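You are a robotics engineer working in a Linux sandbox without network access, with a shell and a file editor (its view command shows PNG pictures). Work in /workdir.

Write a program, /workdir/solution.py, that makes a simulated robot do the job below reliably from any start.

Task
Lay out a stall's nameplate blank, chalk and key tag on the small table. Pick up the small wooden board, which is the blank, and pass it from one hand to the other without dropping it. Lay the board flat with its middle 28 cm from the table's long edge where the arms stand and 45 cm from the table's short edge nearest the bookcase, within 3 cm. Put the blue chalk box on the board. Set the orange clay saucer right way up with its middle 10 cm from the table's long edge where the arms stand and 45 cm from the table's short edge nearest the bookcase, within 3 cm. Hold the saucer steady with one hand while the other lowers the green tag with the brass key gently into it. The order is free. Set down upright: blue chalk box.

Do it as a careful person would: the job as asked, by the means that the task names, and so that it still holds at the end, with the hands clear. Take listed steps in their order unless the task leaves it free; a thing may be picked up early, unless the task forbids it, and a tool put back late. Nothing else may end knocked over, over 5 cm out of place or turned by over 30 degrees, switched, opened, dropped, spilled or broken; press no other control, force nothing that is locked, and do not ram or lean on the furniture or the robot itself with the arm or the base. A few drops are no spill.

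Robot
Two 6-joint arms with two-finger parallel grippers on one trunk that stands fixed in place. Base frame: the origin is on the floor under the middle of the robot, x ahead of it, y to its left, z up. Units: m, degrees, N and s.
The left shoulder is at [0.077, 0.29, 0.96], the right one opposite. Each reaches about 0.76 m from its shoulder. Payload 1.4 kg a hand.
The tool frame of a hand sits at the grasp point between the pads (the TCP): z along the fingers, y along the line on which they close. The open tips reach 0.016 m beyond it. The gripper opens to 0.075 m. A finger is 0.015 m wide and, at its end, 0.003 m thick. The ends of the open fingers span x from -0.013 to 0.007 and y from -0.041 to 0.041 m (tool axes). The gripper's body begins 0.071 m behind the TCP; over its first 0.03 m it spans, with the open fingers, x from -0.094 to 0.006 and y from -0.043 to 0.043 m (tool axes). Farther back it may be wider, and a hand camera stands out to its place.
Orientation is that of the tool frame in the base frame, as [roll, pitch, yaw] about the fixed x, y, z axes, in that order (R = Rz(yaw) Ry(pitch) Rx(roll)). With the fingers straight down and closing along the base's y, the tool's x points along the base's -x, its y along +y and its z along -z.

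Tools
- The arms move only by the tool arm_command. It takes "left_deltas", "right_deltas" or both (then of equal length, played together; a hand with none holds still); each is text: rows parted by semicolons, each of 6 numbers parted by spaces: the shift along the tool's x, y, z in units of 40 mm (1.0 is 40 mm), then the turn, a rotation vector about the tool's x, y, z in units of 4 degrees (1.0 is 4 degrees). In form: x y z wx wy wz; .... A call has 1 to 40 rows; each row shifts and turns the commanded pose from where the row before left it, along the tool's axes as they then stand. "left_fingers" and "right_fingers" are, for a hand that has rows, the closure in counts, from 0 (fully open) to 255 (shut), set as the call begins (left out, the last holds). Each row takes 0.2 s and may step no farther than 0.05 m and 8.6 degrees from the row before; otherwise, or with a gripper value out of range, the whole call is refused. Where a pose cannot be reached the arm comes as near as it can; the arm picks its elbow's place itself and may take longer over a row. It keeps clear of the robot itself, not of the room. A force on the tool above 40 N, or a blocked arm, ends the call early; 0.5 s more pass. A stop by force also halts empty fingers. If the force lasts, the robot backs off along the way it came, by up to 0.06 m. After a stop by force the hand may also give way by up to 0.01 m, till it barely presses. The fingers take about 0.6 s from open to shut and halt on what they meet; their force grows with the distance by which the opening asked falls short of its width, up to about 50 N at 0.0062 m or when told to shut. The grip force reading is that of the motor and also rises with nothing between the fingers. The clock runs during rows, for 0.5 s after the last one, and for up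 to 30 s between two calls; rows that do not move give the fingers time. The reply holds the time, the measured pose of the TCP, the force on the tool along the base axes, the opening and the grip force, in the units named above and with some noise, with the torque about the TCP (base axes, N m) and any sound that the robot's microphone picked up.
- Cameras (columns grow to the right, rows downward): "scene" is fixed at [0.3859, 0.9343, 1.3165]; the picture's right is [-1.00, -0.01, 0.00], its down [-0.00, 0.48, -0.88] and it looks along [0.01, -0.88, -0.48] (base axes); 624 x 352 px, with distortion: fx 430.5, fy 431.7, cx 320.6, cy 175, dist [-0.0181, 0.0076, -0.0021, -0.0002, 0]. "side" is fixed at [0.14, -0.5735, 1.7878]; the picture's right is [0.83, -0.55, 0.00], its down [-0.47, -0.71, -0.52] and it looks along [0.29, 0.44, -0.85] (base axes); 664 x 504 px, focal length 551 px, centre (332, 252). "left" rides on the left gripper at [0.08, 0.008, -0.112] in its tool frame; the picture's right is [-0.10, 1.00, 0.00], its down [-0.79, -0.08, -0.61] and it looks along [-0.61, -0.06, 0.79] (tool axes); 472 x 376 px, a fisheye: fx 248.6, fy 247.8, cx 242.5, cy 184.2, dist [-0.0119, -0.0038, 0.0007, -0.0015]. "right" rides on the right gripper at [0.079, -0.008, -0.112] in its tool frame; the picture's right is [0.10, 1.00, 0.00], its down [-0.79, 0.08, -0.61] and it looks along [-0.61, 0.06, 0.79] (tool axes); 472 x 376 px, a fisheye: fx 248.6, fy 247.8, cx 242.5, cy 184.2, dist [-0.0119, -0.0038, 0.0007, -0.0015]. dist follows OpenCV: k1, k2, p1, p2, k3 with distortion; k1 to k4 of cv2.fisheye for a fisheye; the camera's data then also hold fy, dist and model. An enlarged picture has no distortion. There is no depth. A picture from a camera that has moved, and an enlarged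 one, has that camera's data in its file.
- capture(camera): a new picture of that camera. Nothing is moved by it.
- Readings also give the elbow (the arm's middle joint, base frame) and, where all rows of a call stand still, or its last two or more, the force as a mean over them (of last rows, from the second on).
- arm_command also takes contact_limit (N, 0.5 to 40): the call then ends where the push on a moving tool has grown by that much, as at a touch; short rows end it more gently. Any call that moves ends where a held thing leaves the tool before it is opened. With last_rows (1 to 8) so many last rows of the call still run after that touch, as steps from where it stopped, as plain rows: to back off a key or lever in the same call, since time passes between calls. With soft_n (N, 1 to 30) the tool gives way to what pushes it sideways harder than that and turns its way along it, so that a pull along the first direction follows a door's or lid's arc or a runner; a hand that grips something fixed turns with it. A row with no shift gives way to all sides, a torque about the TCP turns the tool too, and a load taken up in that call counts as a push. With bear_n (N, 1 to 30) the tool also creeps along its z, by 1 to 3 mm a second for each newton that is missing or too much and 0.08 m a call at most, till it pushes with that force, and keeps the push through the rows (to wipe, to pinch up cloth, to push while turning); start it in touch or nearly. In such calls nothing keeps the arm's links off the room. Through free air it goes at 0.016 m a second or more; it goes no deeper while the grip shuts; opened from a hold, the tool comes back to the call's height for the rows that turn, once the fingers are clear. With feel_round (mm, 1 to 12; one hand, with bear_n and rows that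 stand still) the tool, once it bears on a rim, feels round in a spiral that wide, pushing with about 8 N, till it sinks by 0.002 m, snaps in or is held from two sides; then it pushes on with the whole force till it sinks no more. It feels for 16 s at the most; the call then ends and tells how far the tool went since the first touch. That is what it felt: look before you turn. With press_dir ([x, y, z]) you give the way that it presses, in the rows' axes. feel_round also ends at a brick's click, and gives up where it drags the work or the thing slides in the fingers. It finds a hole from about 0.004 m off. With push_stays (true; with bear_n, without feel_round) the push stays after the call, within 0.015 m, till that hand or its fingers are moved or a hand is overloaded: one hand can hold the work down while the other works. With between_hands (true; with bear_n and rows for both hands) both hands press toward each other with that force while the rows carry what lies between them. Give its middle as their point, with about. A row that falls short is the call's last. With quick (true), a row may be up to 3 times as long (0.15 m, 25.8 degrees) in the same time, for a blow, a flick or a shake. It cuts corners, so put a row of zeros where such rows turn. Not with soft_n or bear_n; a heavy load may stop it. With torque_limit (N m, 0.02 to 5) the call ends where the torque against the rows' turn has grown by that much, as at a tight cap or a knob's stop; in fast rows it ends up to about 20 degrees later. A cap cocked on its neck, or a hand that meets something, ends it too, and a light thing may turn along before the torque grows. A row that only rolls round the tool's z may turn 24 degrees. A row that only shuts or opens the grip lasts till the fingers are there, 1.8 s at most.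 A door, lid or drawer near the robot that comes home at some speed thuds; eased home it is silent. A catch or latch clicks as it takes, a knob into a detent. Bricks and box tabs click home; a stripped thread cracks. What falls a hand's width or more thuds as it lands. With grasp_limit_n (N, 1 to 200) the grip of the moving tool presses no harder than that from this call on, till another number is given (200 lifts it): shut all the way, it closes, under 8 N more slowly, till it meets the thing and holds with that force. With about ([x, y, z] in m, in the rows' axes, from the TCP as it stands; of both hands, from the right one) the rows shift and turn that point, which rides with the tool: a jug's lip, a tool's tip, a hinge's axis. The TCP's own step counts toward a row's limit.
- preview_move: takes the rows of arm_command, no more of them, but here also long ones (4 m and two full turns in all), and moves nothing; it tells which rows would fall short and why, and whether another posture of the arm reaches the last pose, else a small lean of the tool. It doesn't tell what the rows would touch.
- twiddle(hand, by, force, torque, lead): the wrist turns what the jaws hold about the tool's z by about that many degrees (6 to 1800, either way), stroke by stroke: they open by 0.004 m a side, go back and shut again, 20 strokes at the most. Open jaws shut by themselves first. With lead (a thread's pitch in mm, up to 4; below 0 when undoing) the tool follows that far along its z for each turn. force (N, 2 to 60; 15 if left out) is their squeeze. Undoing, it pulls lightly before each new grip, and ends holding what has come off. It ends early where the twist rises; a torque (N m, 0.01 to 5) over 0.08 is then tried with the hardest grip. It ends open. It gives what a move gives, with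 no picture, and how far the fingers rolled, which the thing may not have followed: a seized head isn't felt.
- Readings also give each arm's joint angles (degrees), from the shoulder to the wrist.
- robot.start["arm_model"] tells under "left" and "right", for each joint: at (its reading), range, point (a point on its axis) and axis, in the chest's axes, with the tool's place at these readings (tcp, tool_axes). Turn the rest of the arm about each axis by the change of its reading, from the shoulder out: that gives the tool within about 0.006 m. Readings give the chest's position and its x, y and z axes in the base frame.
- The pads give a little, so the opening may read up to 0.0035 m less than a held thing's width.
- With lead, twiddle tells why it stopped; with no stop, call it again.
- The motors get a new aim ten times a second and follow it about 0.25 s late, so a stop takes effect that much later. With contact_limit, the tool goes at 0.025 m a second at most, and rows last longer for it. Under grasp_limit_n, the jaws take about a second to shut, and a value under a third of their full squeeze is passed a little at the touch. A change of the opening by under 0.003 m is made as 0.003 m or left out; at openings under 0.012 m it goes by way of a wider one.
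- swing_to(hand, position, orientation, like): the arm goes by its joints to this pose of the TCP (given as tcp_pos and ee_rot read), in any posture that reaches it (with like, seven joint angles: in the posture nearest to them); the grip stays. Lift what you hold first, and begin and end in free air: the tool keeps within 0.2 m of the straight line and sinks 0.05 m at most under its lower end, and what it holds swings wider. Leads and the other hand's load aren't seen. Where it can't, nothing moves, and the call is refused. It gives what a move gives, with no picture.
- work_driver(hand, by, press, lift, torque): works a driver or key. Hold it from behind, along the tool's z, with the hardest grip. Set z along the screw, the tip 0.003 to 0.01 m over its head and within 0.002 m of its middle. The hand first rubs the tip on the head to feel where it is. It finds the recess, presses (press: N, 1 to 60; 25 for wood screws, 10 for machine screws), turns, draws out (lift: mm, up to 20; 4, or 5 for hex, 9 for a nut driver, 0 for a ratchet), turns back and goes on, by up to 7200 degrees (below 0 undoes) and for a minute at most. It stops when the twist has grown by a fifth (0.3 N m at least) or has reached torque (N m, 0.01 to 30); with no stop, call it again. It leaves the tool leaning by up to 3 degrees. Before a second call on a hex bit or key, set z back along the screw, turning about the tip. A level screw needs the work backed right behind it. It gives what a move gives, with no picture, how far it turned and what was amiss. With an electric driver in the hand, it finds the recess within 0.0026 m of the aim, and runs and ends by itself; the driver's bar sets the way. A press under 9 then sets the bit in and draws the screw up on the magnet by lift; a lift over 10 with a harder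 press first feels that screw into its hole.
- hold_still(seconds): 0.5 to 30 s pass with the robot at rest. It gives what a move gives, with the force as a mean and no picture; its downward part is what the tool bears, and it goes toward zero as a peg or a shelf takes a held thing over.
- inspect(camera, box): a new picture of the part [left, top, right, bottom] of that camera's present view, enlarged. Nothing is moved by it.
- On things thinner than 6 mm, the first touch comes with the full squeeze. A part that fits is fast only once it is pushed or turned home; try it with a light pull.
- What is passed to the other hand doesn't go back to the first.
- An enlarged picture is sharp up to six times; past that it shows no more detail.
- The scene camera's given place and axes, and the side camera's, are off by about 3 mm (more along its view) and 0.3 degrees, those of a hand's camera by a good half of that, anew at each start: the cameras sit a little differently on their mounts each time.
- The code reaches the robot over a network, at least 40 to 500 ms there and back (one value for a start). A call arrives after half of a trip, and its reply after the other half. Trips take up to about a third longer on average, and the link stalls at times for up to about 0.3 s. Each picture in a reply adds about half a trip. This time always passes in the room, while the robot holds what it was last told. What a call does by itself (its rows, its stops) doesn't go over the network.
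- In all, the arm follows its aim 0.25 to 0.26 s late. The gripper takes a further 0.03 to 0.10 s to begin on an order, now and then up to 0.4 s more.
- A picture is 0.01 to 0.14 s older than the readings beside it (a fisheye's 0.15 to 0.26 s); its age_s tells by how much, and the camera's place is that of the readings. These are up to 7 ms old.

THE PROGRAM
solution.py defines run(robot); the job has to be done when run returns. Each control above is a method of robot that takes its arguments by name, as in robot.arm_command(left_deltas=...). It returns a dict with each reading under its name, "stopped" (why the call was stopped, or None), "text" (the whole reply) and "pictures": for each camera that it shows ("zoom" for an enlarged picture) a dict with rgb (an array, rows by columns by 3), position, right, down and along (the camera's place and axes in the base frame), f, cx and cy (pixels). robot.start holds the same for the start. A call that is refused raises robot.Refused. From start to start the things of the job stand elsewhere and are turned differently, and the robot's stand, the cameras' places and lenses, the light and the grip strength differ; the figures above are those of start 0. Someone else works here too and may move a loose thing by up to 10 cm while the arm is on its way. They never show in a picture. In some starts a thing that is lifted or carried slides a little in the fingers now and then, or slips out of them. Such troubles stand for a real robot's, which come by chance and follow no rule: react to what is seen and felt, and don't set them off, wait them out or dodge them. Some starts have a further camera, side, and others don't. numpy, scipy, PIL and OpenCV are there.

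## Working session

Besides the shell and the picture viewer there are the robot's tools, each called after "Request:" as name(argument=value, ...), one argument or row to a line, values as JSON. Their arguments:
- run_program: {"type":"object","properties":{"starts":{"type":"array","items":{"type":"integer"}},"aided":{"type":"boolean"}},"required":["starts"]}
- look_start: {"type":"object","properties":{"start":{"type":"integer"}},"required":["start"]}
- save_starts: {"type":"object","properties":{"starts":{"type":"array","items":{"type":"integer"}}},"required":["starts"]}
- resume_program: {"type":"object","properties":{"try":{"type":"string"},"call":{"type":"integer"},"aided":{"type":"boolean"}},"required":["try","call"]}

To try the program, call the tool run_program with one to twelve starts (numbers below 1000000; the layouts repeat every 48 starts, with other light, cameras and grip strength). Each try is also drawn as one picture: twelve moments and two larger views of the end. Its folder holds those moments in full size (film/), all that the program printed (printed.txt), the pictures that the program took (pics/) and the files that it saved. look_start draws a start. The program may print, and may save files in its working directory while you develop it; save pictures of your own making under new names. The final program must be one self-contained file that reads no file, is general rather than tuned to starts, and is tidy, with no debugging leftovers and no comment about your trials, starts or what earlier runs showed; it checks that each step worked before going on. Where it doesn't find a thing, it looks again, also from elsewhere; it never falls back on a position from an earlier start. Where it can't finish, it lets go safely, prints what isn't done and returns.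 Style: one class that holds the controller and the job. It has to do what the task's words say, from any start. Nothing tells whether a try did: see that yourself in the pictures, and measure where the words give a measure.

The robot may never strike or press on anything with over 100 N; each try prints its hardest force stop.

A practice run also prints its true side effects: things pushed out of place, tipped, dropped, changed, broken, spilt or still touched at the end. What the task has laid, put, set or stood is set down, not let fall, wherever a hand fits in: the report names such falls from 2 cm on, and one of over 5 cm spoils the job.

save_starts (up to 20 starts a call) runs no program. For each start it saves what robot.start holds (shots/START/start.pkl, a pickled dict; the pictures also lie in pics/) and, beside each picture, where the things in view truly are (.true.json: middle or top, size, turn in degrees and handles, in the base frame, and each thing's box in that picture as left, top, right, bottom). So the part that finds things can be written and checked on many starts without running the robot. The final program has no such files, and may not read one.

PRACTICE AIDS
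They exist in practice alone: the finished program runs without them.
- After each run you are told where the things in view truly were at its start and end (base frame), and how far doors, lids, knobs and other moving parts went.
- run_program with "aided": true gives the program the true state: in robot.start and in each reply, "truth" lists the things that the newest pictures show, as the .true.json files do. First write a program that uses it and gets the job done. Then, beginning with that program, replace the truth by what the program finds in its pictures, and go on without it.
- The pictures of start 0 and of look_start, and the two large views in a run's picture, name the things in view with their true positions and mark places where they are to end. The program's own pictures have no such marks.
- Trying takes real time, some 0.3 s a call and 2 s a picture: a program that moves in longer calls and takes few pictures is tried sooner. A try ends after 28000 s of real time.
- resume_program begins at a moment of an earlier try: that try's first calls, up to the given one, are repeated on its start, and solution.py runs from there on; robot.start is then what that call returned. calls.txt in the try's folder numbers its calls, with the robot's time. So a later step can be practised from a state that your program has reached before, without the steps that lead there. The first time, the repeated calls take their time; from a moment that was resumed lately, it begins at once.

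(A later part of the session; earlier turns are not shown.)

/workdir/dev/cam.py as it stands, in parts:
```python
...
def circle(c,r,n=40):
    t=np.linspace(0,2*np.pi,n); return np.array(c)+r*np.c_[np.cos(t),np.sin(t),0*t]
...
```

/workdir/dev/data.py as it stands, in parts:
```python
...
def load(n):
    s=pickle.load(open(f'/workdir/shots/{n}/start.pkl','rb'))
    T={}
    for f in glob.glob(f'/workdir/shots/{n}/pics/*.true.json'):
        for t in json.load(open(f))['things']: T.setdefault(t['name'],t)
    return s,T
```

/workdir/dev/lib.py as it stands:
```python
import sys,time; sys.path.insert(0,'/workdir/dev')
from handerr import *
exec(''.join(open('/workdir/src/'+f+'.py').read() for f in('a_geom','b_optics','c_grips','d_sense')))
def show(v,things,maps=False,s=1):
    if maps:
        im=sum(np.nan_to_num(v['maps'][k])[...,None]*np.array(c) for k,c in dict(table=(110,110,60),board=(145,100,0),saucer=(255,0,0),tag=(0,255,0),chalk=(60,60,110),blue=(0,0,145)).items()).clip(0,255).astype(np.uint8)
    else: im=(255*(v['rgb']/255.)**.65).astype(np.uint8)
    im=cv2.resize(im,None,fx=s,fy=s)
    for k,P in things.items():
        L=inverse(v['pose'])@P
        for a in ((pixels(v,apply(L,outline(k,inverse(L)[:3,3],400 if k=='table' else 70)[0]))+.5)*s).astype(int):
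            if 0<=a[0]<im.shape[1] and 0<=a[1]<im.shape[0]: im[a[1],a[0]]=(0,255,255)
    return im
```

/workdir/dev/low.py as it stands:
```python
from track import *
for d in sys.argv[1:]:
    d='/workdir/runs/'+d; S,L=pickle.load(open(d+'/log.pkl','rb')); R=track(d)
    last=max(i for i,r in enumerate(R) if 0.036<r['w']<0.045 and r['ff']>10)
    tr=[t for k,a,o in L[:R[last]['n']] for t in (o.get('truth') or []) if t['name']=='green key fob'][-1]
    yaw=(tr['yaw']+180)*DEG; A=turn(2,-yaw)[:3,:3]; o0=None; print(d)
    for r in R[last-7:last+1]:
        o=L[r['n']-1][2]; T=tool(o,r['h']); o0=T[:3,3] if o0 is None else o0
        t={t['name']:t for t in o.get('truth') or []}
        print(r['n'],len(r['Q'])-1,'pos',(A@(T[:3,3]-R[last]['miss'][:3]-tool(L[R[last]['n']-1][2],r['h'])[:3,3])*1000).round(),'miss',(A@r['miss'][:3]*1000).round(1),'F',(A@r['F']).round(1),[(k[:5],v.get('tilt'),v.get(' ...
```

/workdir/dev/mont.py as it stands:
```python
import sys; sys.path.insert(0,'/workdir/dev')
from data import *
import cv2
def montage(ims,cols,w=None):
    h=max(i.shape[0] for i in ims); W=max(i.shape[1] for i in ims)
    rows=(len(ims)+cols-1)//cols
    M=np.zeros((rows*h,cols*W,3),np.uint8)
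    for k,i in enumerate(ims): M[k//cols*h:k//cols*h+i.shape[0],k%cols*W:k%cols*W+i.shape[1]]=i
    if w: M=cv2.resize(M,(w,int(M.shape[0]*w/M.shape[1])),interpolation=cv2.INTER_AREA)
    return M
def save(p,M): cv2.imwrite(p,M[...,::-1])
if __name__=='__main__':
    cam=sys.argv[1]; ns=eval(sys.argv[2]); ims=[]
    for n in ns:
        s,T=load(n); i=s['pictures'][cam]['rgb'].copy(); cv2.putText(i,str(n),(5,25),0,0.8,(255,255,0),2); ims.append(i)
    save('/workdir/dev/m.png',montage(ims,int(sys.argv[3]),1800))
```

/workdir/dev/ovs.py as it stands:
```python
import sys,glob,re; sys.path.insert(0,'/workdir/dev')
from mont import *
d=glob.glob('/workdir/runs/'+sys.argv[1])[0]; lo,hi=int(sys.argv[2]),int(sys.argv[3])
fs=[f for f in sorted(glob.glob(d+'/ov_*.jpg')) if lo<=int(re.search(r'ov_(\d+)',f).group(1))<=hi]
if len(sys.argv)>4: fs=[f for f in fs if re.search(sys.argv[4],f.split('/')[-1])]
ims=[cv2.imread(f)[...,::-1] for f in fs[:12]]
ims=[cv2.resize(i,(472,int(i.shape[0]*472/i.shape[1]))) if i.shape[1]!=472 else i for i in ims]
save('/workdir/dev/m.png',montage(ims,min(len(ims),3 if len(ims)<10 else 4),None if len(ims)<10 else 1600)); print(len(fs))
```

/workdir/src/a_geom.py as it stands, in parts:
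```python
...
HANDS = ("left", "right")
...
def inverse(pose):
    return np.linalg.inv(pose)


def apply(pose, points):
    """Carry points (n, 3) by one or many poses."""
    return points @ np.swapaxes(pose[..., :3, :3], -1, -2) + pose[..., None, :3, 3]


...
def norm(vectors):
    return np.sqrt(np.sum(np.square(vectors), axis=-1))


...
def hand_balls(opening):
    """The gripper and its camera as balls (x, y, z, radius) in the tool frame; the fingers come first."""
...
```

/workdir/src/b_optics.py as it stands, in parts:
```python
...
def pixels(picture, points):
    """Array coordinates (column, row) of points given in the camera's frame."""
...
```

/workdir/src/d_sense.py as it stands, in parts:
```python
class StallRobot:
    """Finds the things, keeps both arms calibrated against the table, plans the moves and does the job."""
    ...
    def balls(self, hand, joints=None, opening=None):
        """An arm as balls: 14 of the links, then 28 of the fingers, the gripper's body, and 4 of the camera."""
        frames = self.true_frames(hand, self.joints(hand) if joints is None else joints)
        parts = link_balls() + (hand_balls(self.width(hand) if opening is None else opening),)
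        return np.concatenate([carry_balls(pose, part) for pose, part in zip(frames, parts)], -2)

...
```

Request:
run_program(
  starts=[22,43,24,25,26,28,29,30,31,32,33,34],
  aided=true,
)

```text
start 22: the program ran to its end; ended at 254 s after 175 calls; force stops 0; side effects: none; picture: runs/011_start22/film.png
truly, at the start (base frame, m): small wooden board middle [0.413, -0.16, 0.84], turned -180.0 degrees; side table top top [0.52, 0.0, 0.74], turned 90.0 degrees; blue chalk box middle [0.284, -0.198, 0.758], turned -37.0 degrees; clay saucer middle [0.466, 0.145, 0.754], turned -100.0 degrees; green key fob middle [0.286, 0.235, 0.748], turned -93.0 degrees; key ring middle [0.288, 0.273, 0.743], turned to 1.9 degrees (shut -100.0, open 100.0); brass key middle [0.275, 0.289, 0.742], turned to 1.1 degrees (shut -125.0, open 45.0); mug middle [0.413, -0.178, 0.787], turned -90.0 degrees
truly, at the end (base frame, m): small wooden board middle [0.49, 0.0, 0.745], turned 179.0 degrees; side table top top [0.52, 0.0, 0.74], turned 90.0 degrees; blue chalk box middle [0.491, 0.0, 0.769], turned 149.0 degrees; clay saucer middle [0.322, -0.009, 0.754], turned 156.0 degrees; green key fob middle [0.334, 0.004, 0.753], turned 60.0 degrees; mug middle [0.413, -0.178, 0.787], turned -90.0 degrees; key ring middle [0.315, -0.029, 0.748], turned to 2.0 degrees (shut -100.0, open 100.0); brass key middle [0.296, -0.021, 0.747], turned to -125.0 degrees (shut -125.0, open 45.0)
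truly, parts that move: key ring turns from -100 (shut) to 100 (open) degrees: 1.9 at the start, -100 to 12.3 on the way, 2 at the end; brass key turns from -125 (shut) to 45 (open) degrees: 1.1 at the start, -125 to 1.4 on the way, -125 at the end
Setback: the left hand did not get hold of the saucer
real time 656 cpu 25

start 43: the program ran to its end; ended at 331 s after 192 calls; force stops 0; side effects: none; picture: runs/011_start43/film.png
truly, at the start (base frame, m): small wooden board middle [0.391, -0.16, 0.84], turned -180.0 degrees; side table top top [0.52, 0.0, 0.74], turned 90.0 degrees; blue chalk box middle [0.282, -0.208, 0.758], turned 171.0 degrees; clay saucer middle [0.457, 0.188, 0.754], turned -175.0 degrees; green key fob middle [0.305, 0.239, 0.748], turned -71.0 degrees; key ring middle [0.292, 0.275, 0.743], turned to 1.9 degrees (shut -100.0, open 100.0); brass key middle [0.274, 0.285, 0.742], turned to 1.1 degrees (shut -125.0, open 45.0); mug middle [0.391, -0.178, 0.787], turned -90.0 degrees
truly, at the end (base frame, m): small wooden board middle [0.495, 0.0, 0.745], turned 89.0 degrees; side table top top [0.52, 0.0, 0.74], turned 90.0 degrees; blue chalk box middle [0.496, 0.002, 0.769], turned 104.0 degrees; clay saucer middle [0.315, -0.011, 0.754], turned 147.0 degrees; green key fob middle [0.329, -0.001, 0.753], turned 59.0 degrees; mug middle [0.389, -0.144, 0.787], turned -95.0 degrees; key ring middle [0.309, -0.034, 0.748], turned to 2.0 degrees (shut -100.0, open 100.0); brass key middle [0.29, -0.026, 0.747], turned to -125.0 degrees (shut -125.0, open 45.0)
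truly, parts that move: key ring turns from -100 (shut) to 100 (open) degrees: 1.9 at the start, -100 to 2 on the way, 2 at the end; brass key turns from -125 (shut) to 45 (open) degrees: 1.1 at the start, -125 to 1.8 on the way, -125 at the end
Setback: the right hand did not get hold of the chalk
real time 759 cpu 23

start 24: the program ran to its end; ended at 251 s after 170 calls; force stops 0; side effects: none; picture: runs/011_start24/film.png
truly, at the start (base frame, m): small wooden board middle [0.587, -0.11, 0.84], turned -180.0 degrees; side table top top [0.52, 0.05, 0.74], turned 90.0 degrees; blue chalk box middle [0.383, -0.122, 0.758], turned 18.0 degrees; clay saucer middle [0.689, 0.295, 0.754], turned -98.0 degrees; green key fob middle [0.447, 0.256, 0.748], turned 134.0 degrees; key ring middle [0.474, 0.228, 0.743], turned to 1.9 degrees (shut -100.0, open 100.0); brass key middle [0.494, 0.227, 0.742], turned to 1.1 degrees (shut -125.0, open 45.0)
truly, at the end (base frame, m): small wooden board middle [0.488, 0.049, 0.745], turned 75.0 degrees; side table top top [0.52, 0.05, 0.74], turned 90.0 degrees; blue chalk box middle [0.488, 0.05, 0.769], turned -104.0 degrees; clay saucer middle [0.313, 0.049, 0.754], turned 141.0 degrees; green key fob middle [0.315, 0.055, 0.763], turned 115.0 degrees; key ring middle [0.325, 0.03, 0.758], turned to -100.0 degrees (shut -100.0, open 100.0)
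truly, parts that move: key ring turns from -100 (shut) to 100 (open) degrees: 1.9 at the start, -100 to 1.9 on the way, -100 at the end; brass key turns from -125 (shut) to 45 (open) degrees: 1.1 at the start, -125 to 1.4 on the way, -109 at the end
real time 648 cpu 35

start 25: the program ran to its end; ended at 249 s after 157 calls; force stops 0; side effects: none; picture: runs/011_start25/film.png
truly, at the start (base frame, m): small wooden board middle [0.604, -0.21, 0.84], turned -180.0 degrees; side table top top [0.52, -0.05, 0.74], turned 90.0 degrees; blue chalk box middle [0.313, -0.241, 0.758], turned -97.0 degrees; clay saucer middle [0.623, 0.143, 0.754], turned 4.0 degrees; green key fob middle [0.469, 0.208, 0.748], turned -132.0 degrees; key ring middle [0.494, 0.236, 0.743], turned to 1.9 degrees (shut -100.0, open 100.0); brass key middle [0.494, 0.257, 0.742], turned to 1.1 degrees (shut -125.0, open 45.0)
truly, at the end (base frame, m): small wooden board middle [0.491, -0.053, 0.745], turned 75.0 degrees; side table top top [0.52, -0.05, 0.74], turned 90.0 degrees; blue chalk box middle [0.488, -0.052, 0.769], turned -105.0 degrees; clay saucer middle [0.314, -0.048, 0.754], turned -83.0 degrees; green key fob middle [0.328, -0.037, 0.753], turned 59.0 degrees; key ring middle [0.308, -0.07, 0.748], turned to 2.0 degrees (shut -100.0, open 100.0); brass key middle [0.29, -0.062, 0.747], turned to -125.0 degrees (shut -125.0, open 45.0); mug middle [0.604, -0.228, 0.787], turned -90.0 degrees
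truly, parts that move: key ring turns from -100 (shut) to 100 (open) degrees: 1.9 at the start, -100 to 2 on the way, 2 at the end; brass key turns from -125 (shut) to 45 (open) degrees: 1.1 at the start, -125 to 3.2 on the way, -125 at the end
real time 649 cpu 33

start 26: the program ran to its end; ended at 493 s after 322 calls; force stops 0; side effects: none; picture: runs/011_start26/film.png
truly, at the start (base frame, m): small wooden board middle [0.391, -0.11, 0.84], turned -180.0 degrees; side table top top [0.52, 0.05, 0.74], turned 90.0 degrees; blue chalk box middle [0.304, 0.01, 0.758], turned -99.0 degrees; clay saucer middle [0.436, 0.31, 0.754], turned 4.0 degrees; green key fob middle [0.266, 0.16, 0.748], turned 168.0 degrees; brass key middle [0.321, 0.162, 0.742], turned to 1.1 degrees (shut -125.0, open 45.0); key ring middle [0.303, 0.152, 0.743], turned to 1.9 degrees (shut -100.0, open 100.0); mug middle [0.391, -0.128, 0.787], turned -90.0 degrees
truly, at the end (base frame, m): small wooden board middle [0.487, 0.048, 0.745], turned 90.0 degrees; side table top top [0.52, 0.05, 0.74], turned 90.0 degrees; blue chalk box middle [0.489, 0.059, 0.769], turned -90.0 degrees; clay saucer middle [0.312, 0.033, 0.754], turned -45.0 degrees; green key fob middle [0.329, 0.04, 0.753], turned 79.0 degrees; mug middle [0.391, -0.128, 0.787], turned -90.0 degrees
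truly, parts that move: brass key turns from -125 (shut) to 45 (open) degrees: 1.1 at the start, -125 to 1.1 on the way, -122.9 at the end; key ring turns from -100 (shut) to 100 (open) degrees: 1.9 at the start, -100 to 6.5 on the way, 2 at the end
Setback: the tag is not where it was
EVENT #168 {'stopped': 'stopped in row 6 (left hand): the held thing left the tool; the commanded pose is now the measured one'}
Setback: the left hand did not get hold of the tag
Setback: the tag is not where it was
EVENT #235 {'stopped': 'stopped in row 8 (left hand): the held thing left the tool; the commanded pose is now the measured one'}
Setback: the tag slipped out of the left hand
real time 1160 cpu 58

start 28: the program ran to its end; ended at 239 s after 174 calls; force stops 0; side effects: none; picture: runs/011_start28/film.png
truly, at the start (base frame, m): small wooden board middle [0.621, -0.21, 0.84], turned -180.0 degrees; side table top top [0.57, -0.05, 0.74], turned 90.0 degrees; blue chalk box middle [0.344, -0.196, 0.758], turned 75.0 degrees; clay saucer middle [0.582, 0.16, 0.754], turned -172.0 degrees; green key fob middle [0.373, 0.138, 0.748], turned 134.0 degrees; key ring middle [0.4, 0.111, 0.743], turned to 1.9 degrees (shut -100.0, open 100.0); brass key middle [0.421, 0.109, 0.742], turned to 1.1 degrees (shut -125.0, open 45.0)
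truly, at the end (base frame, m): small wooden board middle [0.537, -0.051, 0.745], turned 47.0 degrees; side table top top [0.57, -0.05, 0.74], turned 90.0 degrees; blue chalk box middle [0.537, -0.048, 0.769], turned 32.0 degrees; clay saucer middle [0.359, -0.054, 0.754], turned 130.0 degrees; green key fob middle [0.367, -0.038, 0.753], turned 84.0 degrees; brass key middle [0.342, -0.077, 0.747], turned to -125.0 degrees (shut -125.0, open 45.0); key ring middle [0.362, -0.077, 0.748], turned to 2.0 degrees (shut -100.0, open 100.0)
truly, parts that move: key ring turns from -100 (shut) to 100 (open) degrees: 1.9 at the start, -100 to 2 on the way, 2 at the end; brass key turns from -125 (shut) to 45 (open) degrees: 1.1 at the start, -125 to 1.3 on the way, -125 at the end
real time 628 cpu 29

start 29: the program ran to its end; ended at 229 s after 160 calls; force stops 0; side effects: none; picture: runs/011_start29/film.png
truly, at the start (base frame, m): small wooden board middle [0.615, -0.21, 0.84], turned -180.0 degrees; side table top top [0.57, -0.05, 0.74], turned 90.0 degrees; blue chalk box middle [0.349, -0.111, 0.758], turned -165.0 degrees; clay saucer middle [0.668, 0.179, 0.754], turned 172.0 degrees; green key fob middle [0.531, 0.209, 0.748], turned -29.0 degrees; brass key middle [0.478, 0.223, 0.742], turned to 1.1 degrees (shut -125.0, open 45.0); key ring middle [0.498, 0.228, 0.743], turned to 1.9 degrees (shut -100.0, open 100.0)
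truly, at the end (base frame, m): small wooden board middle [0.537, -0.051, 0.745], turned 61.0 degrees; side table top top [0.57, -0.05, 0.74], turned 90.0 degrees; blue chalk box middle [0.517, -0.046, 0.769], turned -119.0 degrees; clay saucer middle [0.361, -0.052, 0.754], turned 82.0 degrees; green key fob middle [0.364, -0.077, 0.765], turned -86.0 degrees; key ring middle [0.361, -0.043, 0.769], turned to -64.0 degrees (shut -100.0, open 100.0)
truly, parts that move: brass key turns from -125 (shut) to 45 (open) degrees: 1.1 at the start, -42.1 to 2.3 on the way, -37.5 at the end; key ring turns from -100 (shut) to 100 (open) degrees: 1.9 at the start, -100 to 1.9 on the way, -64 at the end
real time 596 cpu 32

start 30: the program ran to its end; ended at 290 s after 191 calls; force stops 0; side effects: none; picture: runs/011_start30/film.png
truly, at the start (base frame, m): small wooden board middle [0.622, -0.16, 0.84], turned -180.0 degrees; side table top top [0.57, 0.0, 0.74], turned 90.0 degrees; blue chalk box middle [0.435, -0.135, 0.758], turned -33.0 degrees; clay saucer middle [0.603, 0.244, 0.754], turned -3.0 degrees; green key fob middle [0.441, 0.114, 0.748], turned 109.0 degrees; brass key middle [0.472, 0.068, 0.742], turned to 1.1 degrees (shut -125.0, open 45.0)
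truly, at the end (base frame, m): small wooden board middle [0.544, -0.01, 0.745], turned 62.0 degrees; side table top top [0.57, 0.0, 0.74], turned 90.0 degrees; blue chalk box middle [0.543, -0.009, 0.769], turned 48.0 degrees; clay saucer middle [0.366, -0.007, 0.754], turned -37.0 degrees; green key fob middle [0.381, 0.004, 0.753], turned 48.0 degrees
truly, parts that move: brass key turns from -125 (shut) to 45 (open) degrees: 1.1 at the start, -125 to 1.1 on the way, -125 at the end; key ring turns from -100 (shut) to 100 (open) degrees: 1.9 at the start, -100 to 17.9 on the way, 2 at the end
Setback: the tag is not where it was
real time 701 cpu 36

start 31: the program ran to its end; ended at 292 s after 178 calls; force stops 0; side effects: none; picture: runs/011_start31/film.png
truly, at the start (base frame, m): small wooden board middle [0.574, -0.21, 0.84], turned -180.0 degrees; side table top top [0.52, -0.05, 0.74], turned 90.0 degrees; blue chalk box middle [0.372, -0.273, 0.758], turned 14.0 degrees; clay saucer middle [0.701, 0.152, 0.754], turned 104.0 degrees; green key fob middle [0.473, 0.098, 0.748], turned 130.0 degrees; key ring middle [0.498, 0.069, 0.743], turned to 1.9 degrees (shut -100.0, open 100.0); brass key middle [0.518, 0.066, 0.742], turned to 1.1 degrees (shut -125.0, open 45.0)
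truly, at the end (base frame, m): small wooden board middle [0.487, -0.052, 0.745], turned 61.0 degrees; side table top top [0.52, -0.05, 0.74], turned 90.0 degrees; blue chalk box middle [0.487, -0.051, 0.769], turned 62.0 degrees; clay saucer middle [0.315, -0.051, 0.754], turned -7.0 degrees; green key fob middle [0.33, -0.041, 0.753], turned 47.0 degrees; key ring middle [0.304, -0.069, 0.748], turned to 2.0 degrees (shut -100.0, open 100.0); mug middle [0.574, -0.228, 0.787], turned -90.0 degrees; brass key middle [0.288, -0.057, 0.747], turned to -125.0 degrees (shut -125.0, open 45.0)
truly, parts that move: key ring turns from -100 (shut) to 100 (open) degrees: 1.9 at the start, -100 to 16.1 on the way, 2 at the end; brass key turns from -125 (shut) to 45 (open) degrees: 1.1 at the start, -125 to 33.2 on the way, -125 at the end
real time 739 cpu 32

start 32: the program ran to its end; ended at 229 s after 158 calls; force stops 0; side effects: none; picture: runs/011_start32/film.png
truly, at the start (base frame, m): small wooden board middle [0.593, -0.16, 0.84], turned -180.0 degrees; side table top top [0.52, 0.0, 0.74], turned 90.0 degrees; blue chalk box middle [0.353, -0.122, 0.758], turned -94.0 degrees; clay saucer middle [0.701, 0.055, 0.754], turned -102.0 degrees; green key fob middle [0.503, 0.15, 0.748], turned -55.0 degrees; brass key middle [0.461, 0.186, 0.742], turned to 1.1 degrees (shut -125.0, open 45.0); mug middle [0.593, -0.178, 0.787], turned -90.0 degrees
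truly, at the end (base frame, m): small wooden board middle [0.486, -0.002, 0.745], turned 76.0 degrees; side table top top [0.52, 0.0, 0.74], turned 90.0 degrees; blue chalk box middle [0.487, 0.002, 0.769], turned -104.0 degrees; clay saucer middle [0.321, 0.0, 0.754], turned 158.0 degrees; green key fob middle [0.329, -0.019, 0.753], turned -111.0 degrees
truly, parts that move: brass key turns from -125 (shut) to 45 (open) degrees: 1.1 at the start, -42 to 45 on the way, 45 at the end; key ring turns from -100 (shut) to 100 (open) degrees: 1.9 at the start, -100 to 2 on the way, 2 at the end
real time 595 cpu 28

start 33: the program ran to its end; ended at 247 s after 175 calls; force stops 0; side effects: none; picture: runs/011_start33/film.png
truly, at the start (base frame, m): small wooden board middle [0.631, -0.16, 0.84], turned -180.0 degrees; side table top top [0.57, 0.0, 0.74], turned 90.0 degrees; blue chalk box middle [0.366, -0.25, 0.758], turned -109.0 degrees; clay saucer middle [0.703, 0.18, 0.754], turned -103.0 degrees; green key fob middle [0.587, 0.161, 0.748], turned 89.0 degrees; key ring middle [0.587, 0.123, 0.743], turned to 1.9 degrees (shut -100.0, open 100.0); brass key middle [0.6, 0.107, 0.742], turned to 1.1 degrees (shut -125.0, open 45.0)
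truly, at the end (base frame, m): small wooden board middle [0.537, -0.001, 0.745], turned 177.0 degrees; side table top top [0.57, 0.0, 0.74], turned 90.0 degrees; blue chalk box middle [0.537, 0.002, 0.769], turned -168.0 degrees; clay saucer middle [0.366, -0.001, 0.754], turned 177.0 degrees; green key fob middle [0.374, 0.016, 0.753], turned 78.0 degrees
truly, parts that move: key ring turns from -100 (shut) to 100 (open) degrees: 1.9 at the start, -100 to 14 on the way, 2 at the end; brass key turns from -125 (shut) to 45 (open) degrees: 1.1 at the start, -125 to 1.6 on the way, -125 at the end
Setback: the chalk is not where it was
real time 646 cpu 33

start 34: the program ran to its end; ended at 256 s after 167 calls; force stops 0; side effects: none; picture: runs/011_start34/film.png
truly, at the start (base frame, m): small wooden board middle [0.602, -0.11, 0.84], turned -180.0 degrees; side table top top [0.62, 0.05, 0.74], turned 90.0 degrees; blue chalk box middle [0.386, -0.058, 0.758], turned 79.0 degrees; clay saucer middle [0.569, 0.245, 0.754], turned -91.0 degrees; green key fob middle [0.38, 0.187, 0.748], turned 12.0 degrees; key ring middle [0.343, 0.179, 0.743], turned to 1.9 degrees (shut -100.0, open 100.0); brass key middle [0.331, 0.162, 0.742], turned to 1.1 degrees (shut -125.0, open 45.0)
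truly, at the end (base frame, m): small wooden board middle [0.586, 0.046, 0.745], turned -1.0 degrees; side table top top [0.62, 0.05, 0.74], turned 90.0 degrees; blue chalk box middle [0.589, 0.047, 0.769], turned 164.0 degrees; clay saucer middle [0.407, 0.056, 0.754], turned -127.0 degrees; green key fob middle [0.412, 0.064, 0.763], turned 78.0 degrees; brass key middle [0.385, 0.043, 0.753], turned to -109.0 degrees (shut -125.0, open 45.0); key ring middle [0.405, 0.038, 0.758], turned to -98.8 degrees (shut -100.0, open 100.0)
truly, parts that move: key ring turns from -100 (shut) to 100 (open) degrees: 1.9 at the start, -100 to 1.9 on the way, -98.8 at the end; brass key turns from -125 (shut) to 45 (open) degrees: 1.1 at the start, -120.3 to 2.2 on the way, -109 at the end
real time 653 cpu 27
```

```bash
cd /workdir/dev; grep -B7 "Setback" ../runs/011_start22/log.txt | cut -c1-190; grep -B8 -A3 "Setback" ../runs/011_start43/log.txt | cut -c1-190; echo; awk '/place_tag/{p=1} p' ../runs/011_start26/log.txt | grep -v "None False\|right saucer\|plan \|let_go\|recover" | sed 's/table \[.*saucer/saucer/; s/chalk \[[^;]*;//; s/err \[[^]]*\]//' | cut -c1-170
```

```text
[#94 121s] place_saucer
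   plan 0.00 left skip ((),) (0.2s)
[#94 121s] close_on left saucer
   #97 look left saucer True err [ 4.  -0.9  3.  -1.3 -2.6  1. ] w 28.4 [469 143 754] yaw 90 tilt 0 TRUE [0.493, 0.146, 0.754] yaw -101.0 tilt 0 
   #99 look left saucer False err [ 4.4 -0.5  3.3 -1.1 -2.7  1. ] w 28.4 [469 143 754] yaw 90 tilt 0 TRUE [0.519, 0.147, 0.754] yaw -103.0 tilt 0 
   #101 look left saucer False err [ 4.4 -1.2  3.6 -1.2 -2.6  0.9] w 28.4 [469 143 754] yaw 90 tilt 0 TRUE [0.519, 0.147, 0.754] yaw -103.0 tilt 0 
   #103 shut left 0.0 39.2 [-0.7, 0.5, 0.8] [ -4.  56.  78.  48. -24.  -4.]
Setback: the left hand did not get hold of the saucer
   plan 4.58 right skip ((),) (0.6s)
[#72 113s] close_on right chalk
   #75 look right chalk True err [ 1.9 -5.8  2.8 -0.   2.9  0.8] w 47.7 [ 281 -212  758] yaw -9 tilt 0 TRUE [0.282, -0.208, 0.758] yaw 171.0 tilt 0 
   #77 look right chalk True err [ 2.4 -6.3  2.6 -0.2  3.   0.8] w 47.7 [ 281 -212  758] yaw -9 tilt 0 TRUE [0.282, -0.208, 0.758] yaw 171.0 tilt 0 
   #79 settle left over [ 6.5 -3.3 19.3 -0.3 -0.8 -0.6] [0.1, -3.5, 8.1]
   #80 look right chalk True err [ 2.2 -6.7  2.5 -0.4  3.1  0.8] w 47.5 [ 281 -212  758] yaw -9 tilt 0 TRUE [0.282, -0.208, 0.758] yaw 171.0 tilt 0 
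   #82 settle left over [ 5.9 -3.2 19.4 -0.3 -0.9 -0.7] [-0.3, -2.6, 5.7]
   #83 shut right 0.0 0.0 [-1.5, -1.3, 2.1] [  9.  25. 125.  38.  10.  39.]
Setback: the right hand did not get hold of the chalk
[#83 132s] recover
[#84 134s] let_go right
   #85 shut right 0.0 0.0 [-0.6, -0.8, 1.2] [  9.  25. 125.  38.  10.  39.]

[#121 157s] place_tag
   #130 shut right 0.0071 21.2 [0.2, -0.7, 2.0] [  53.   25.  138.   -8.   11. -109.]
[#130 176s] close_on left tag
   #133 look left tag True  w 67.6 [262 156 747] yaw -5 tilt 0 TRUE [0.266, 0.16, 0.748] yaw 168.0 tilt 0 
   #135 look left tag True  w 67.6 [262 155 747] yaw -11 tilt 0 TRUE [0.266, 0.16, 0.748] yaw 168.0 tilt 0 
Setback: the tag is not where it was
   #148 survey 11s saucer [317  46 754] yaw -105 tilt 0 e3;  tag [262 155 747] yaw -11 tilt 0 e6 handle 1
[#148 204s] place_tag
   #160 shut right 0.0074 28.2 [1.9, 0.9, -0.4] [ 40.  67.  53.  67.  26. -21.]
[#160 223s] close_on left tag
   #163 look left tag True  w 67.6 [262 155 747] yaw -11 tilt 0 TRUE [0.266, 0.16, 0.748] yaw 168.0 tilt 0 
   #165 look left tag True  w 67.6 [262 155 747] yaw -12 tilt 0 TRUE [0.266, 0.16, 0.748] yaw 168.0 tilt 0 
   #167 look left tag True  w 67.6 [262 155 747] yaw -11 tilt 0 TRUE [0.266, 0.16, 0.748] yaw 168.0 tilt 0 
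EVENT #168 {'stopped': 'stopped in row 6 (left hand): the held thing left the tool; the commanded pose is now the measured one'}
   #169 shut left 0.0 4.1 [0.3, 0.9, -0.1] [ -9.  48. 113.  48. -29. -40.]
Setback: the left hand did not get hold of the tag
   #171 shut left 0.0 4.7 [-1.5, 0.4, 0.5] [ -9.  48. 113.  48. -29. -40.]
   #184 survey 10s saucer [319  47 754] yaw -30 tilt 0 e4;  tag [236 136 747] yaw 1 tilt 0 e7 handle 1
[#184 254s] place_tag
   #192 shut right 0.0078 30.7 [-0.5, -0.7, 1.7] [ 41.  33. 141. -27.  27. 102.]
[#192 270s] close_on left tag
   #195 look left tag True  w 67.6 [234 138 747] yaw 18 tilt 0 TRUE [0.239, 0.143, 0.748] yaw -143.0 tilt 0 
   #197 look left tag True  w 67.6 [235 139 747] yaw 30 tilt 0 TRUE [0.239, 0.143, 0.748] yaw -143.0 tilt 0 
Setback: the tag is not where it was
   #210 survey 6s saucer [326  41 754] yaw -150 tilt 0 e3;  tag [235 139 747] yaw 30 tilt 0 e6 handle 1
[#210 300s] place_tag
   #219 shut right 0.0062 43.3 [0.1, -0.3, -0.6] [ 53.  24. 141. -22.  20. -66.]
[#219 317s] close_on left tag
   #222 look left tag True  w 67.6 [235 139 747] yaw 29 tilt 0 TRUE [0.239, 0.143, 0.748] yaw -143.0 tilt 0 
   #225 look left tag True  w 67.6 [235 139 747] yaw 33 tilt 0 TRUE [0.239, 0.143, 0.748] yaw -143.0 tilt 0 
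   #227 look left tag True  w 67.6 [235 139 747] yaw 34 tilt 0 TRUE [0.239, 0.143, 0.748] yaw -143.0 tilt 0 
   #229 shut left 0.0476 21.1 [0.1, -0.3, 0.0] [ -9.  25. 157.  -5. -32. -94.]
   #231 look left tag True  w 47.6 [236 139 844] yaw 35 tilt 1 TRUE [0.241, 0.143, 0.845] yaw -142.0 tilt 1 inhand [-0.  -1.   0.   0.7  0.5 -1. ]
   #233 look left tag True  w 47.6 [310  53 847] yaw -28 tilt 2 TRUE [0.314, 0.053, 0.847] yaw 153.0 tilt 1 inhand [-0.1 -1.8 -0.6  1.2  2.4 -3.5]
   #233 look left saucer True  w 47.6 [326  39 754] yaw -150 tilt 0 TRUE [0.327, 0.041, 0.754] yaw -44.0 tilt 0 
EVENT #235 {'stopped': 'stopped in row 8 (left hand): the held thing left the tool; the commanded pose is now the measured one'}
Setback: the tag slipped out of the left hand
   #237 shut left 0.0 0.0 [-1.4, 0.4, 0.6] [-31.  39. 102.  38. -21. -43.]
   #250 survey 10s saucer [329  37 754] yaw -150 tilt 0 e5;  tag [309  41 752] yaw -135 tilt 0 e4 handle 1
[#250 366s] place_saucer
[#250 366s] put_aside tag
[#250 366s] close_on right tag
   #253 look right tag True  w 67.9 [311  38 752] yaw -147 tilt 0 TRUE [0.312, 0.043, 0.753] yaw -151.0 tilt 0 
   #255 look right tag True  w 67.9 [311  37 752] yaw -153 tilt 0 TRUE [0.312, 0.043, 0.753] yaw -151.0 tilt 0 
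   #258 look right tag True  w 67.9 [310  38 752] yaw -152 tilt 0 TRUE [0.311, 0.044, 0.753] yaw -151.0 tilt 0 
   #261 settle left over [ 1.9  1.3  2.4  0.2 -0.1 -0.4] [4.2, 3.3, 7.5]
   #262 shut right 0.0412 20.4 [1.3, 0.0, 7.6] [52. 53. 78. 47.  2. 24.]
   #264 look right tag True  w 41.2 [306  31 838] yaw -147 tilt 6 TRUE [0.306, 0.037, 0.838] yaw -145.0 tilt 2 inhand [ 2.9 -1.2  2.1  0.4  4.1 -3.4]
[#264 392s] set_down right
   #266 look right tag True  w 41.2 [ 540 -271  840] yaw 90 tilt 3 TRUE [0.541, -0.267, 0.841] yaw 92.0 tilt 4 inhand [ 4.9 -1.1  1.8  0.3  1.6 -2.9]
   #278 survey 6s saucer [328  37 754] yaw -150 tilt 0 e4;  tag [ 541 -274  747] yaw 90 tilt 0 e5 handle 1
[#278 416s] place_tag
[#278 416s] close_on left saucer
   #281 look left saucer True  w 28.1 [325  37 754] yaw 60 tilt 0 TRUE [0.326, 0.041, 0.754] yaw -43.0 tilt 0 
   #283 look left saucer True  w 28.1 [324  38 754] yaw 60 tilt 0 TRUE [0.326, 0.041, 0.754] yaw -43.0 tilt 0 
   #285 look left saucer True  w 28.1 [324  38 754] yaw 60 tilt 0 TRUE [0.326, 0.041, 0.754] yaw -43.0 tilt 0 
   #286 shut left 0.0071 16.9 [-0.2, 0.4, 1.0] [-25.  36. 113.  21. -25.   1.]
[#286 432s] close_on right tag
   #289 look right tag True  w 68.1 [ 545 -270  747] yaw 91 tilt 0 TRUE [0.543, -0.269, 0.748] yaw 91.0 tilt 0 
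   #292 look right tag True  w 68.1 [ 545 -270  747] yaw 92 tilt 0 TRUE [0.543, -0.269, 0.748] yaw 91.0 tilt 0 
   #294 look right tag True  w 68.1 [ 544 -272  747] yaw 92 tilt 0 TRUE [0.543, -0.269, 0.748] yaw 91.0 tilt 0 
   #296 shut right 0.0407 17.7 [-2.1, -0.3, 1.9] [ -4.  61.  64.  57.  33. -95.]
   #298 look right tag True  w 40.7 [ 544 -271  837] yaw 91 tilt 3 TRUE [0.544, -0.269, 0.838] yaw 89.0 tilt 0 inhand [ 1.  -0.8  1.   0.2 -2.9  0.7]
   #300 look right tag True  w 40.7 [315  20 843] yaw 59 tilt 1 TRUE [0.311, 0.019, 0.843] yaw 57.0 tilt 4 inhand [-0.3 -1.1  1.9  0.3  3.2  1.5]
   #307 settle left over [ 7.6  7.8  8.   2.3 -2.1 -0.1] [3.5, 2.4, 1.9]
   #320 survey 9s saucer [316  29 754] yaw 60 tilt 0 e5;  tag [337  36 752] yaw 60 tilt 0 e9 handle 1
[#320 492s] give_up
real time 1160 cpu 58
```

```bash
cd /workdir/dev; grep -h "look .* \(board\|chalk\|saucer\|tag\) False" ../runs/01[01]_*/log.txt | cut -c1-40 | tr '\n' ';'; echo; grep -h "saucer True.*inhand" ../runs/01[01]_*/log.txt | sed 's/.*TRUE.*tilt/tilt/' | awk 'NR%4==1' | tr '\n' ';'; echo; grep -A22 "Setback" ../runs/011_start43/log.txt | grep -v None | cut -c1-200 | tail -14; python3 ovs.py 011_start43 77 94 "right|side|scene"
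```

```text
   #99 look left saucer False err [ 4.4 ;   #101 look left saucer False err [ 4.4;   #136 look left tag False err [ 0.2  4;   #74 look right chalk False err [-1.7 ;
tilt 3 inhand [-2.9  0.3  0.5  0.3  1.  -1.3];tilt 1 inhand [-2.  -0.1 -0.4  0.6 -0.2 -0.8];tilt 0 inhand [-0.3 -1.8  0.5  1.2 -1.5  0.3];tilt 3 inhand [-4.6 -0.3 -1.   0.6  1.6 -1.6];tilt 1 inhand [ 0.5  1.1  0.4 -0.1 -1.3  0.3];tilt 1 inhand [-0.1  0.9  1.4  0.3 -1.9  0.1];tilt 1 inhand [-0.1  1.   1.6  0.1 -1.8  0. ];tilt 0 inhand [-0.7  0.5  1.5 -0.2 -2.7 -0. ];tilt 1 inhand [-0.5  1.1  1.2  0.1 -2.1 -0.1];tilt 1 inhand [-0.1  0.8  1.  -0.2 -1.9 -0.1];tilt 2 inhand [ 6.  -1.4 -1.5 -1.6 -2.2 -1.5];tilt 2 inhand [-3.3  0.3  0.2  0.2 -1.2 -1.2];tilt 3 inhand [-2.4  0.5  0.6  0.5  0.4 -1. ];tilt 2 inhand [-2.8 -0.9 -0.6  1.2 -0.7 -0.9];tilt 1 inhand [-2.1  0.2 -0.   0.2 -0.1 -0.8];tilt 1 inhand [-0.9  0.8  0.6  0.3 -1.8 -0.4];tilt 1 inhand [-2.1  0.2 -0.7  1.  -2.  -0.9];tilt 2 inhand [-0.8  0.7  0.3  0.6 -1.4 -0.2];
[#94 148s] place_chalk
   plan 5.12 right skip ((),) (0.7s)
[#94 148s] close_on right chalk
   #97 look right chalk True err [ 4.3 -4.7  6.1  0.7  2.6  0.6] w 47.7 [ 281 -212  758] yaw -10 tilt 0 TRUE [0.282, -0.207, 0.758] yaw 170.0 tilt 0 
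   #101 settle left over [ 0.4 -2.   6.2 -0.   0.1 -0.3] [0.8, -2.3, 3.7]
   #102 look right chalk True err [ 4.9 -5.1  6.4  0.5  2.6  0.5] w 47.7 [ 281 -211  758] yaw -9 tilt 0 TRUE [0.282, -0.207, 0.758] yaw 170.0 tilt 0 
   #107 look right chalk True err [ 4.3 -4.3  6.1  0.6  2.7  0.7] w 47.8 [ 280 -213  758] yaw -10 tilt 0 TRUE [0.281, -0.207, 0.758] yaw 170.0 tilt 0 
   #110 settle left over [ 6.1 -4.1 -6.9 -1.4 -1.7  0.4] [-4.1, 0.1, 2.2]
   #111 shut right 0.0258 16.3 [-1.0, 0.0, 0.9] [  4.  41. 113.  49.  16.  32.]
   #113 look right chalk True err [ 4.3 -4.4  5.7  0.5  2.7  0.8] w 25.8 [ 285 -215  794] yaw -29 tilt 2 TRUE [0.286, -0.211, 0.795] yaw 150.0 tilt 1 inhand [ 3.6 -0.7  3.4  1.2  4.4 -1.1]
[#113 176s] set_down right board
   #115 look right chalk True err [  3.7 -12.3  -6.4  -1.1   3.    0.5] w 25.8 [500  -8 809] yaw -76 tilt 1 TRUE [0.5, -0.005, 0.811] yaw 103.0 tilt 4 inhand [ 3.8 -1.   3.4  1.   4.6 -0.5]
   #117 look right board True err [  3.6 -13.1  -6.5  -1.2   3.    0.5] w 25.8 [495  -4 746] yaw 89 tilt 0 TRUE [0.495, 0.0, 0.745] yaw 89.0 tilt 0 
[#121 192s] let_go right
5
```

View /workdir/dev/m.png

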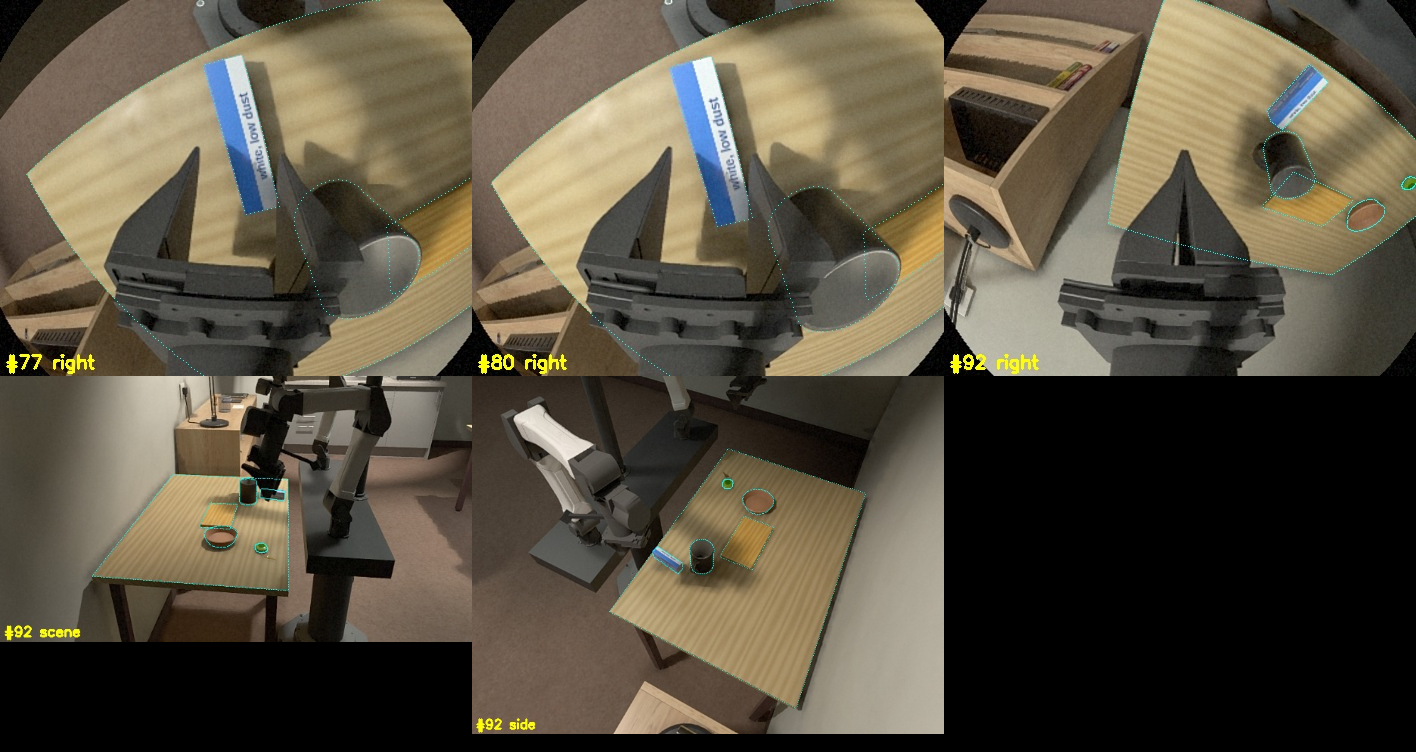

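```bash
cd /workdir/dev; cat > handshow.py <<'E'
from lib import *
S,L=pickle.load(open('/workdir/runs/011_start43/log.pkl','rb')); ST=pickle.load(open('/workdir/runs/011_start43/states.pkl','rb'))
class R: start=S
b=StallRobot(R); ims=[]
def draw(p,pose,balls,s):
    im=cv2.resize((255*(p['rgb']/255.)**.5).astype(np.uint8),None,fx=s,fy=s); c=apply(inverse(pose),balls[:,:3])
    for a,r,d in zip(pixels(p,c),balls[:,3],norm(c)): cv2.circle(im,tuple(((a+.5)*s).astype(int)),int(r/d*p['f']*s),(0,255,255),1)
    return im
for n in (80,92):
    o=L[n-1][2]; ims.append(draw(o['pictures']['right'],b.mount['right'],hand_balls(.0475 if n==80 else 0)[:-6],1.4))
k=0
for n,(c,a,o) in enumerate(L):
    if c=='inspect' and 28<n<52:
        st=[x for x in ST if x[1]>n][0]; b.__dict__.update(pickle.loads(st[3])); b.reading=[x[2] for x in L[:n] if x[0]=='arm_command'][-1]
        p=o['pictures']['zoom']; k+=1
        if k in(5,6): ims.append(draw(p,b.cameras[a['camera']],np.vstack([b.balls(h) for h in HANDS]),660/p['rgb'].shape[1]))
save('m.png',montage(ims,2))
E
python3 handshow.py
```

```text
(no output)
```

View /workdir/dev/m.png

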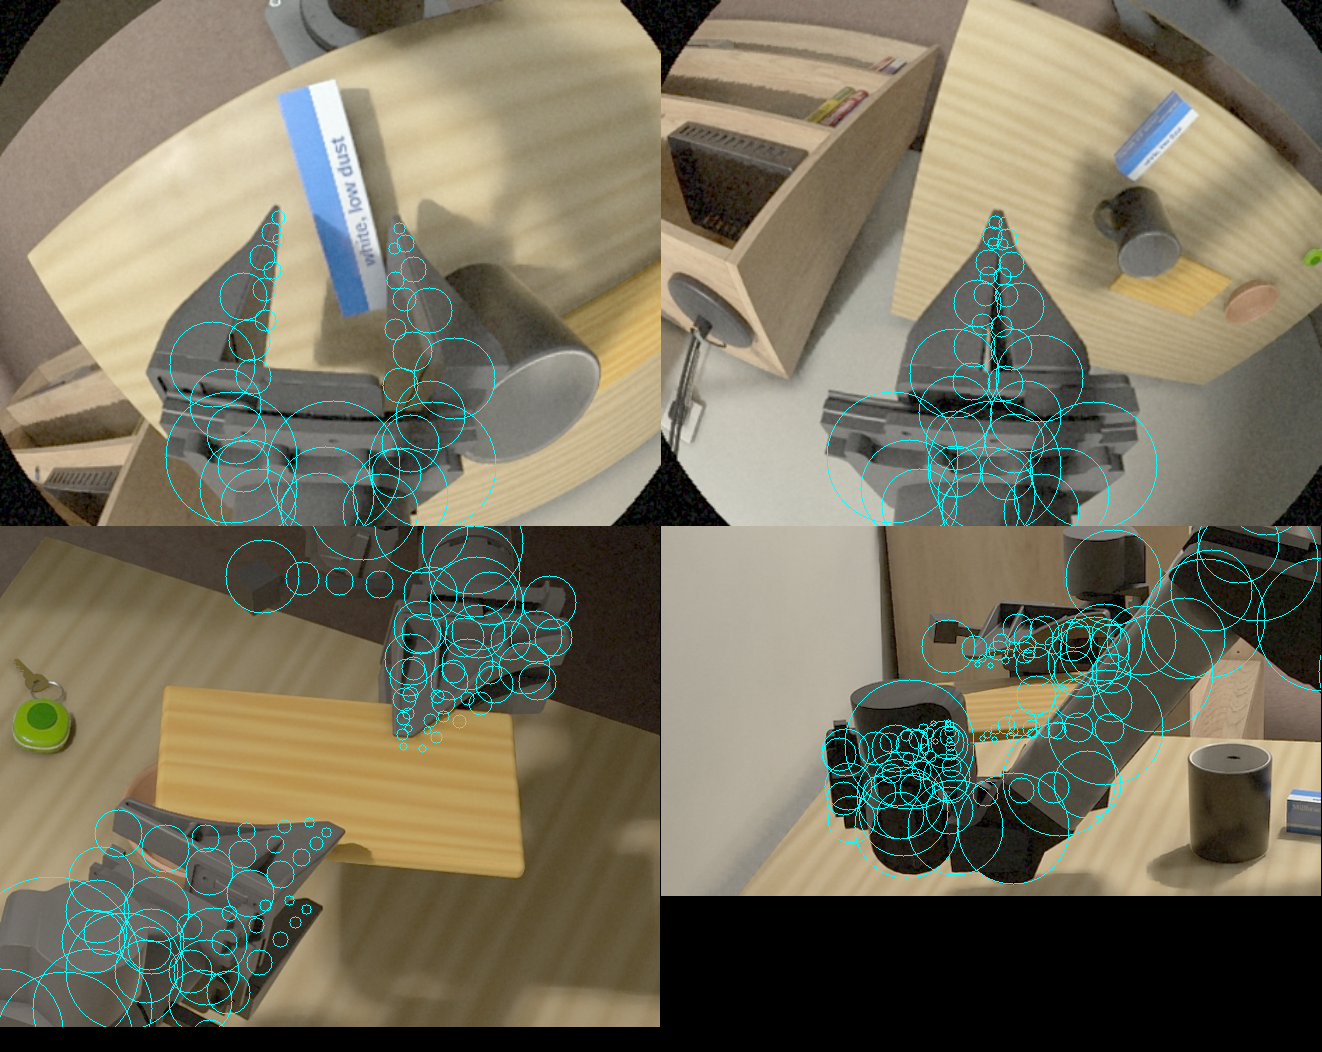

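```bash
cd /workdir/dev; sed -i "s/,\[(k\[:5\].*$/,[v.get('tilt') for k,v in t.items() if k in('green key fob','key ring')])/; s/last-7/last-5/" low.py; python3 low.py 011_start24 011_start34 011_start29 011_start25 2>&1 | cut -c1-200; grep -h "tag True.*inhand" ../runs/011_start{24,34,29,25}/log.txt | sed 's/.*w 4/w 4/'; python3 - <<'E'
from lib import *
ims=[cv2.resize(cv2.imread(f'/workdir/runs/011_start{n}/end_{c}.jpg')[...,::-1],(480,330)) for n in(29,24,25) for c in('scene','side') if __import__('os').path.exists(f'/workdir/runs/011_start{n}/end_{c}.jpg')]
save('m.png',montage(ims,3))
E
```

```text
/workdir/runs/011_start24
153 2 pos [19. 15. 22.] miss [ -1.2 -13.2  -2. ] F [-0.2  3.4 -3.6] [21, None]
154 2 pos [19. 15. 22.] miss [ -2.3 -18.   -3.1] F [-1.9  3.3 -3.3] [21, None]
155 2 pos [19. 14. 22.] miss [ -3.3 -22.9  -4.3] F [-0.8  3.2  0.7] [20, None]
156 7 pos [ 8. 10. 14.] miss [-10.8 -12.9 -10.2] F [0.5 0.3 1.5] [20, None]
157 11 pos [14. 11. 21.] miss [-13.2  -7.4  -9.6] F [-0.8 -0.4  2.2] [13, None]
158 7 pos [16. 11. 15.] miss [-16.1 -11.2 -15. ] F [-3.6 -0.6  5.1] [25, None]
/workdir/runs/011_start34
150 2 pos [14.  6. 24.] miss [ 2.2 -8.1 -1.6] F [-0.5  2.  -0.3] [17, None]
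151 2 pos [14.  6. 24.] miss [  2.2 -10.5  -1.9] F [-1.3  1.8 -1.3] [17, None]
152 2 pos [14.  5. 24.] miss [  2.3 -12.6  -2.7] F [-0.7  5.8 -2.3] [17, None]
153 6 pos [ 3.  3. 18.] miss [ -5.2  -8.  -11.7] F [ 1.5 -2.   2.8] [16, None]
154 8 pos [ 1.  4. 22.] miss [-4.7 -1.4 -8.8] F [-0.9  2.8  1.5] [10, None]
155 6 pos [ 5.  4. 15.] miss [ -5.4  -4.5 -14.6] F [-0.7 -0.1  5. ] [26, None]
/workdir/runs/011_start29
143 2 pos [  4. -11.  32.] miss [ 21.2  15.9 -18.5] F [1.3 4.5 4.8] [33, None]
144 2 pos [ 9. -9. 28.] miss [ 23.6  18.3 -18.4] F [-0.6  0.9  4.2] [47, None]
145 2 pos [ 9. -5. 28.] miss [ 27.2  21.3 -18.4] F [-2.2 -1.8  4. ] [49, None]
146 6 pos [-2. -5. 23.] miss [  3.    7.6 -15.8] F [4.8 4.2 4.7] [49, None]
147 10 pos [-9. -6. 16.] miss [ 6.4  6.7 -9.8] F [-1.3  0.9  3.1] [36, None]
148 6 pos [-10.  -7.  14.] miss [  9.5   7.  -14. ] F [-2.1 -2.2  4.5] [33, None]
/workdir/runs/011_start25
140 2 pos [12.  3. 17.] miss [ 0.7 -6.1 -7.5] F [-0.7 -1.8  4. ] [18, None]
141 2 pos [13.  3. 16.] miss [  1.  -12.4  -7.3] F [-0.2  0.3  1.6] [18, None]
142 2 pos [13.  3. 17.] miss [  1.1 -12.8  -2.1] F [-0.5  4.9 -1.7] [18, None]
143 6 pos [ 3.  3. 15.] miss [ -7.1  -8.  -14.8] F [ 3.1 -2.5  3.6] [18, None]
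144 8 pos [1. 2. 9.] miss [-5.3 -6.1 -6.2] F [0.5 3.5 0.7] [7, None]
145 6 pos [2. 4. 6.] miss [-1.7 -3.6 -6.1] F [-1.8  1.3  1.5] [0, None]
w 40.6 [442 261 839] yaw -48 tilt 14 TRUE [0.448, 0.256, 0.843] yaw 133.0 tilt 0 inhand [ 4.3  0.6  1.4  0.  -1.1  1.5]
w 40.6 [305  65 852] yaw -75 tilt 15 TRUE [0.308, 0.061, 0.855] yaw 106.0 tilt 14 inhand [ 2.   0.9  1.4 -0.2  0.2  1.5]
w 40.6 [373 180 833] yaw -171 tilt 3 TRUE [0.376, 0.181, 0.832] yaw 11.0 tilt 1 inhand [ 3.1  1.2  2.4 -0.6  2.9  0.6]
w 40.6 [410  66 843] yaw -104 tilt 2 TRUE [0.414, 0.063, 0.842] yaw 76.0 tilt 2 inhand [ 1.4  0.9  2.8 -0.4  4.9 -0.8]
w 40.7 [531 209 839] yaw 148 tilt 6 TRUE [0.528, 0.208, 0.842] yaw -31.0 tilt 0 inhand [ 3.3 -0.6 -0.1  0.2 -1.6  0.2]
w 40.7 [356 -60 846] yaw 92 tilt 10 TRUE [0.357, -0.059, 0.847] yaw -89.0 tilt 5 inhand [ 1.2  0.3 -0.2  0.4  3.4 -1.9]
w 48 tilt 1 TRUE [0.467, 0.209, 0.842] yaw -132.0 tilt 1 inhand [-0.3 -0.1 -0.7  0.1  0.7 -1. ]
w 40.8 [322 -33 845] yaw -119 tilt 0 TRUE [0.321, -0.034, 0.847] yaw 61.0 tilt 2 inhand [-1.9 -0.1  0.6  0.1  1.3 -2.4]
```

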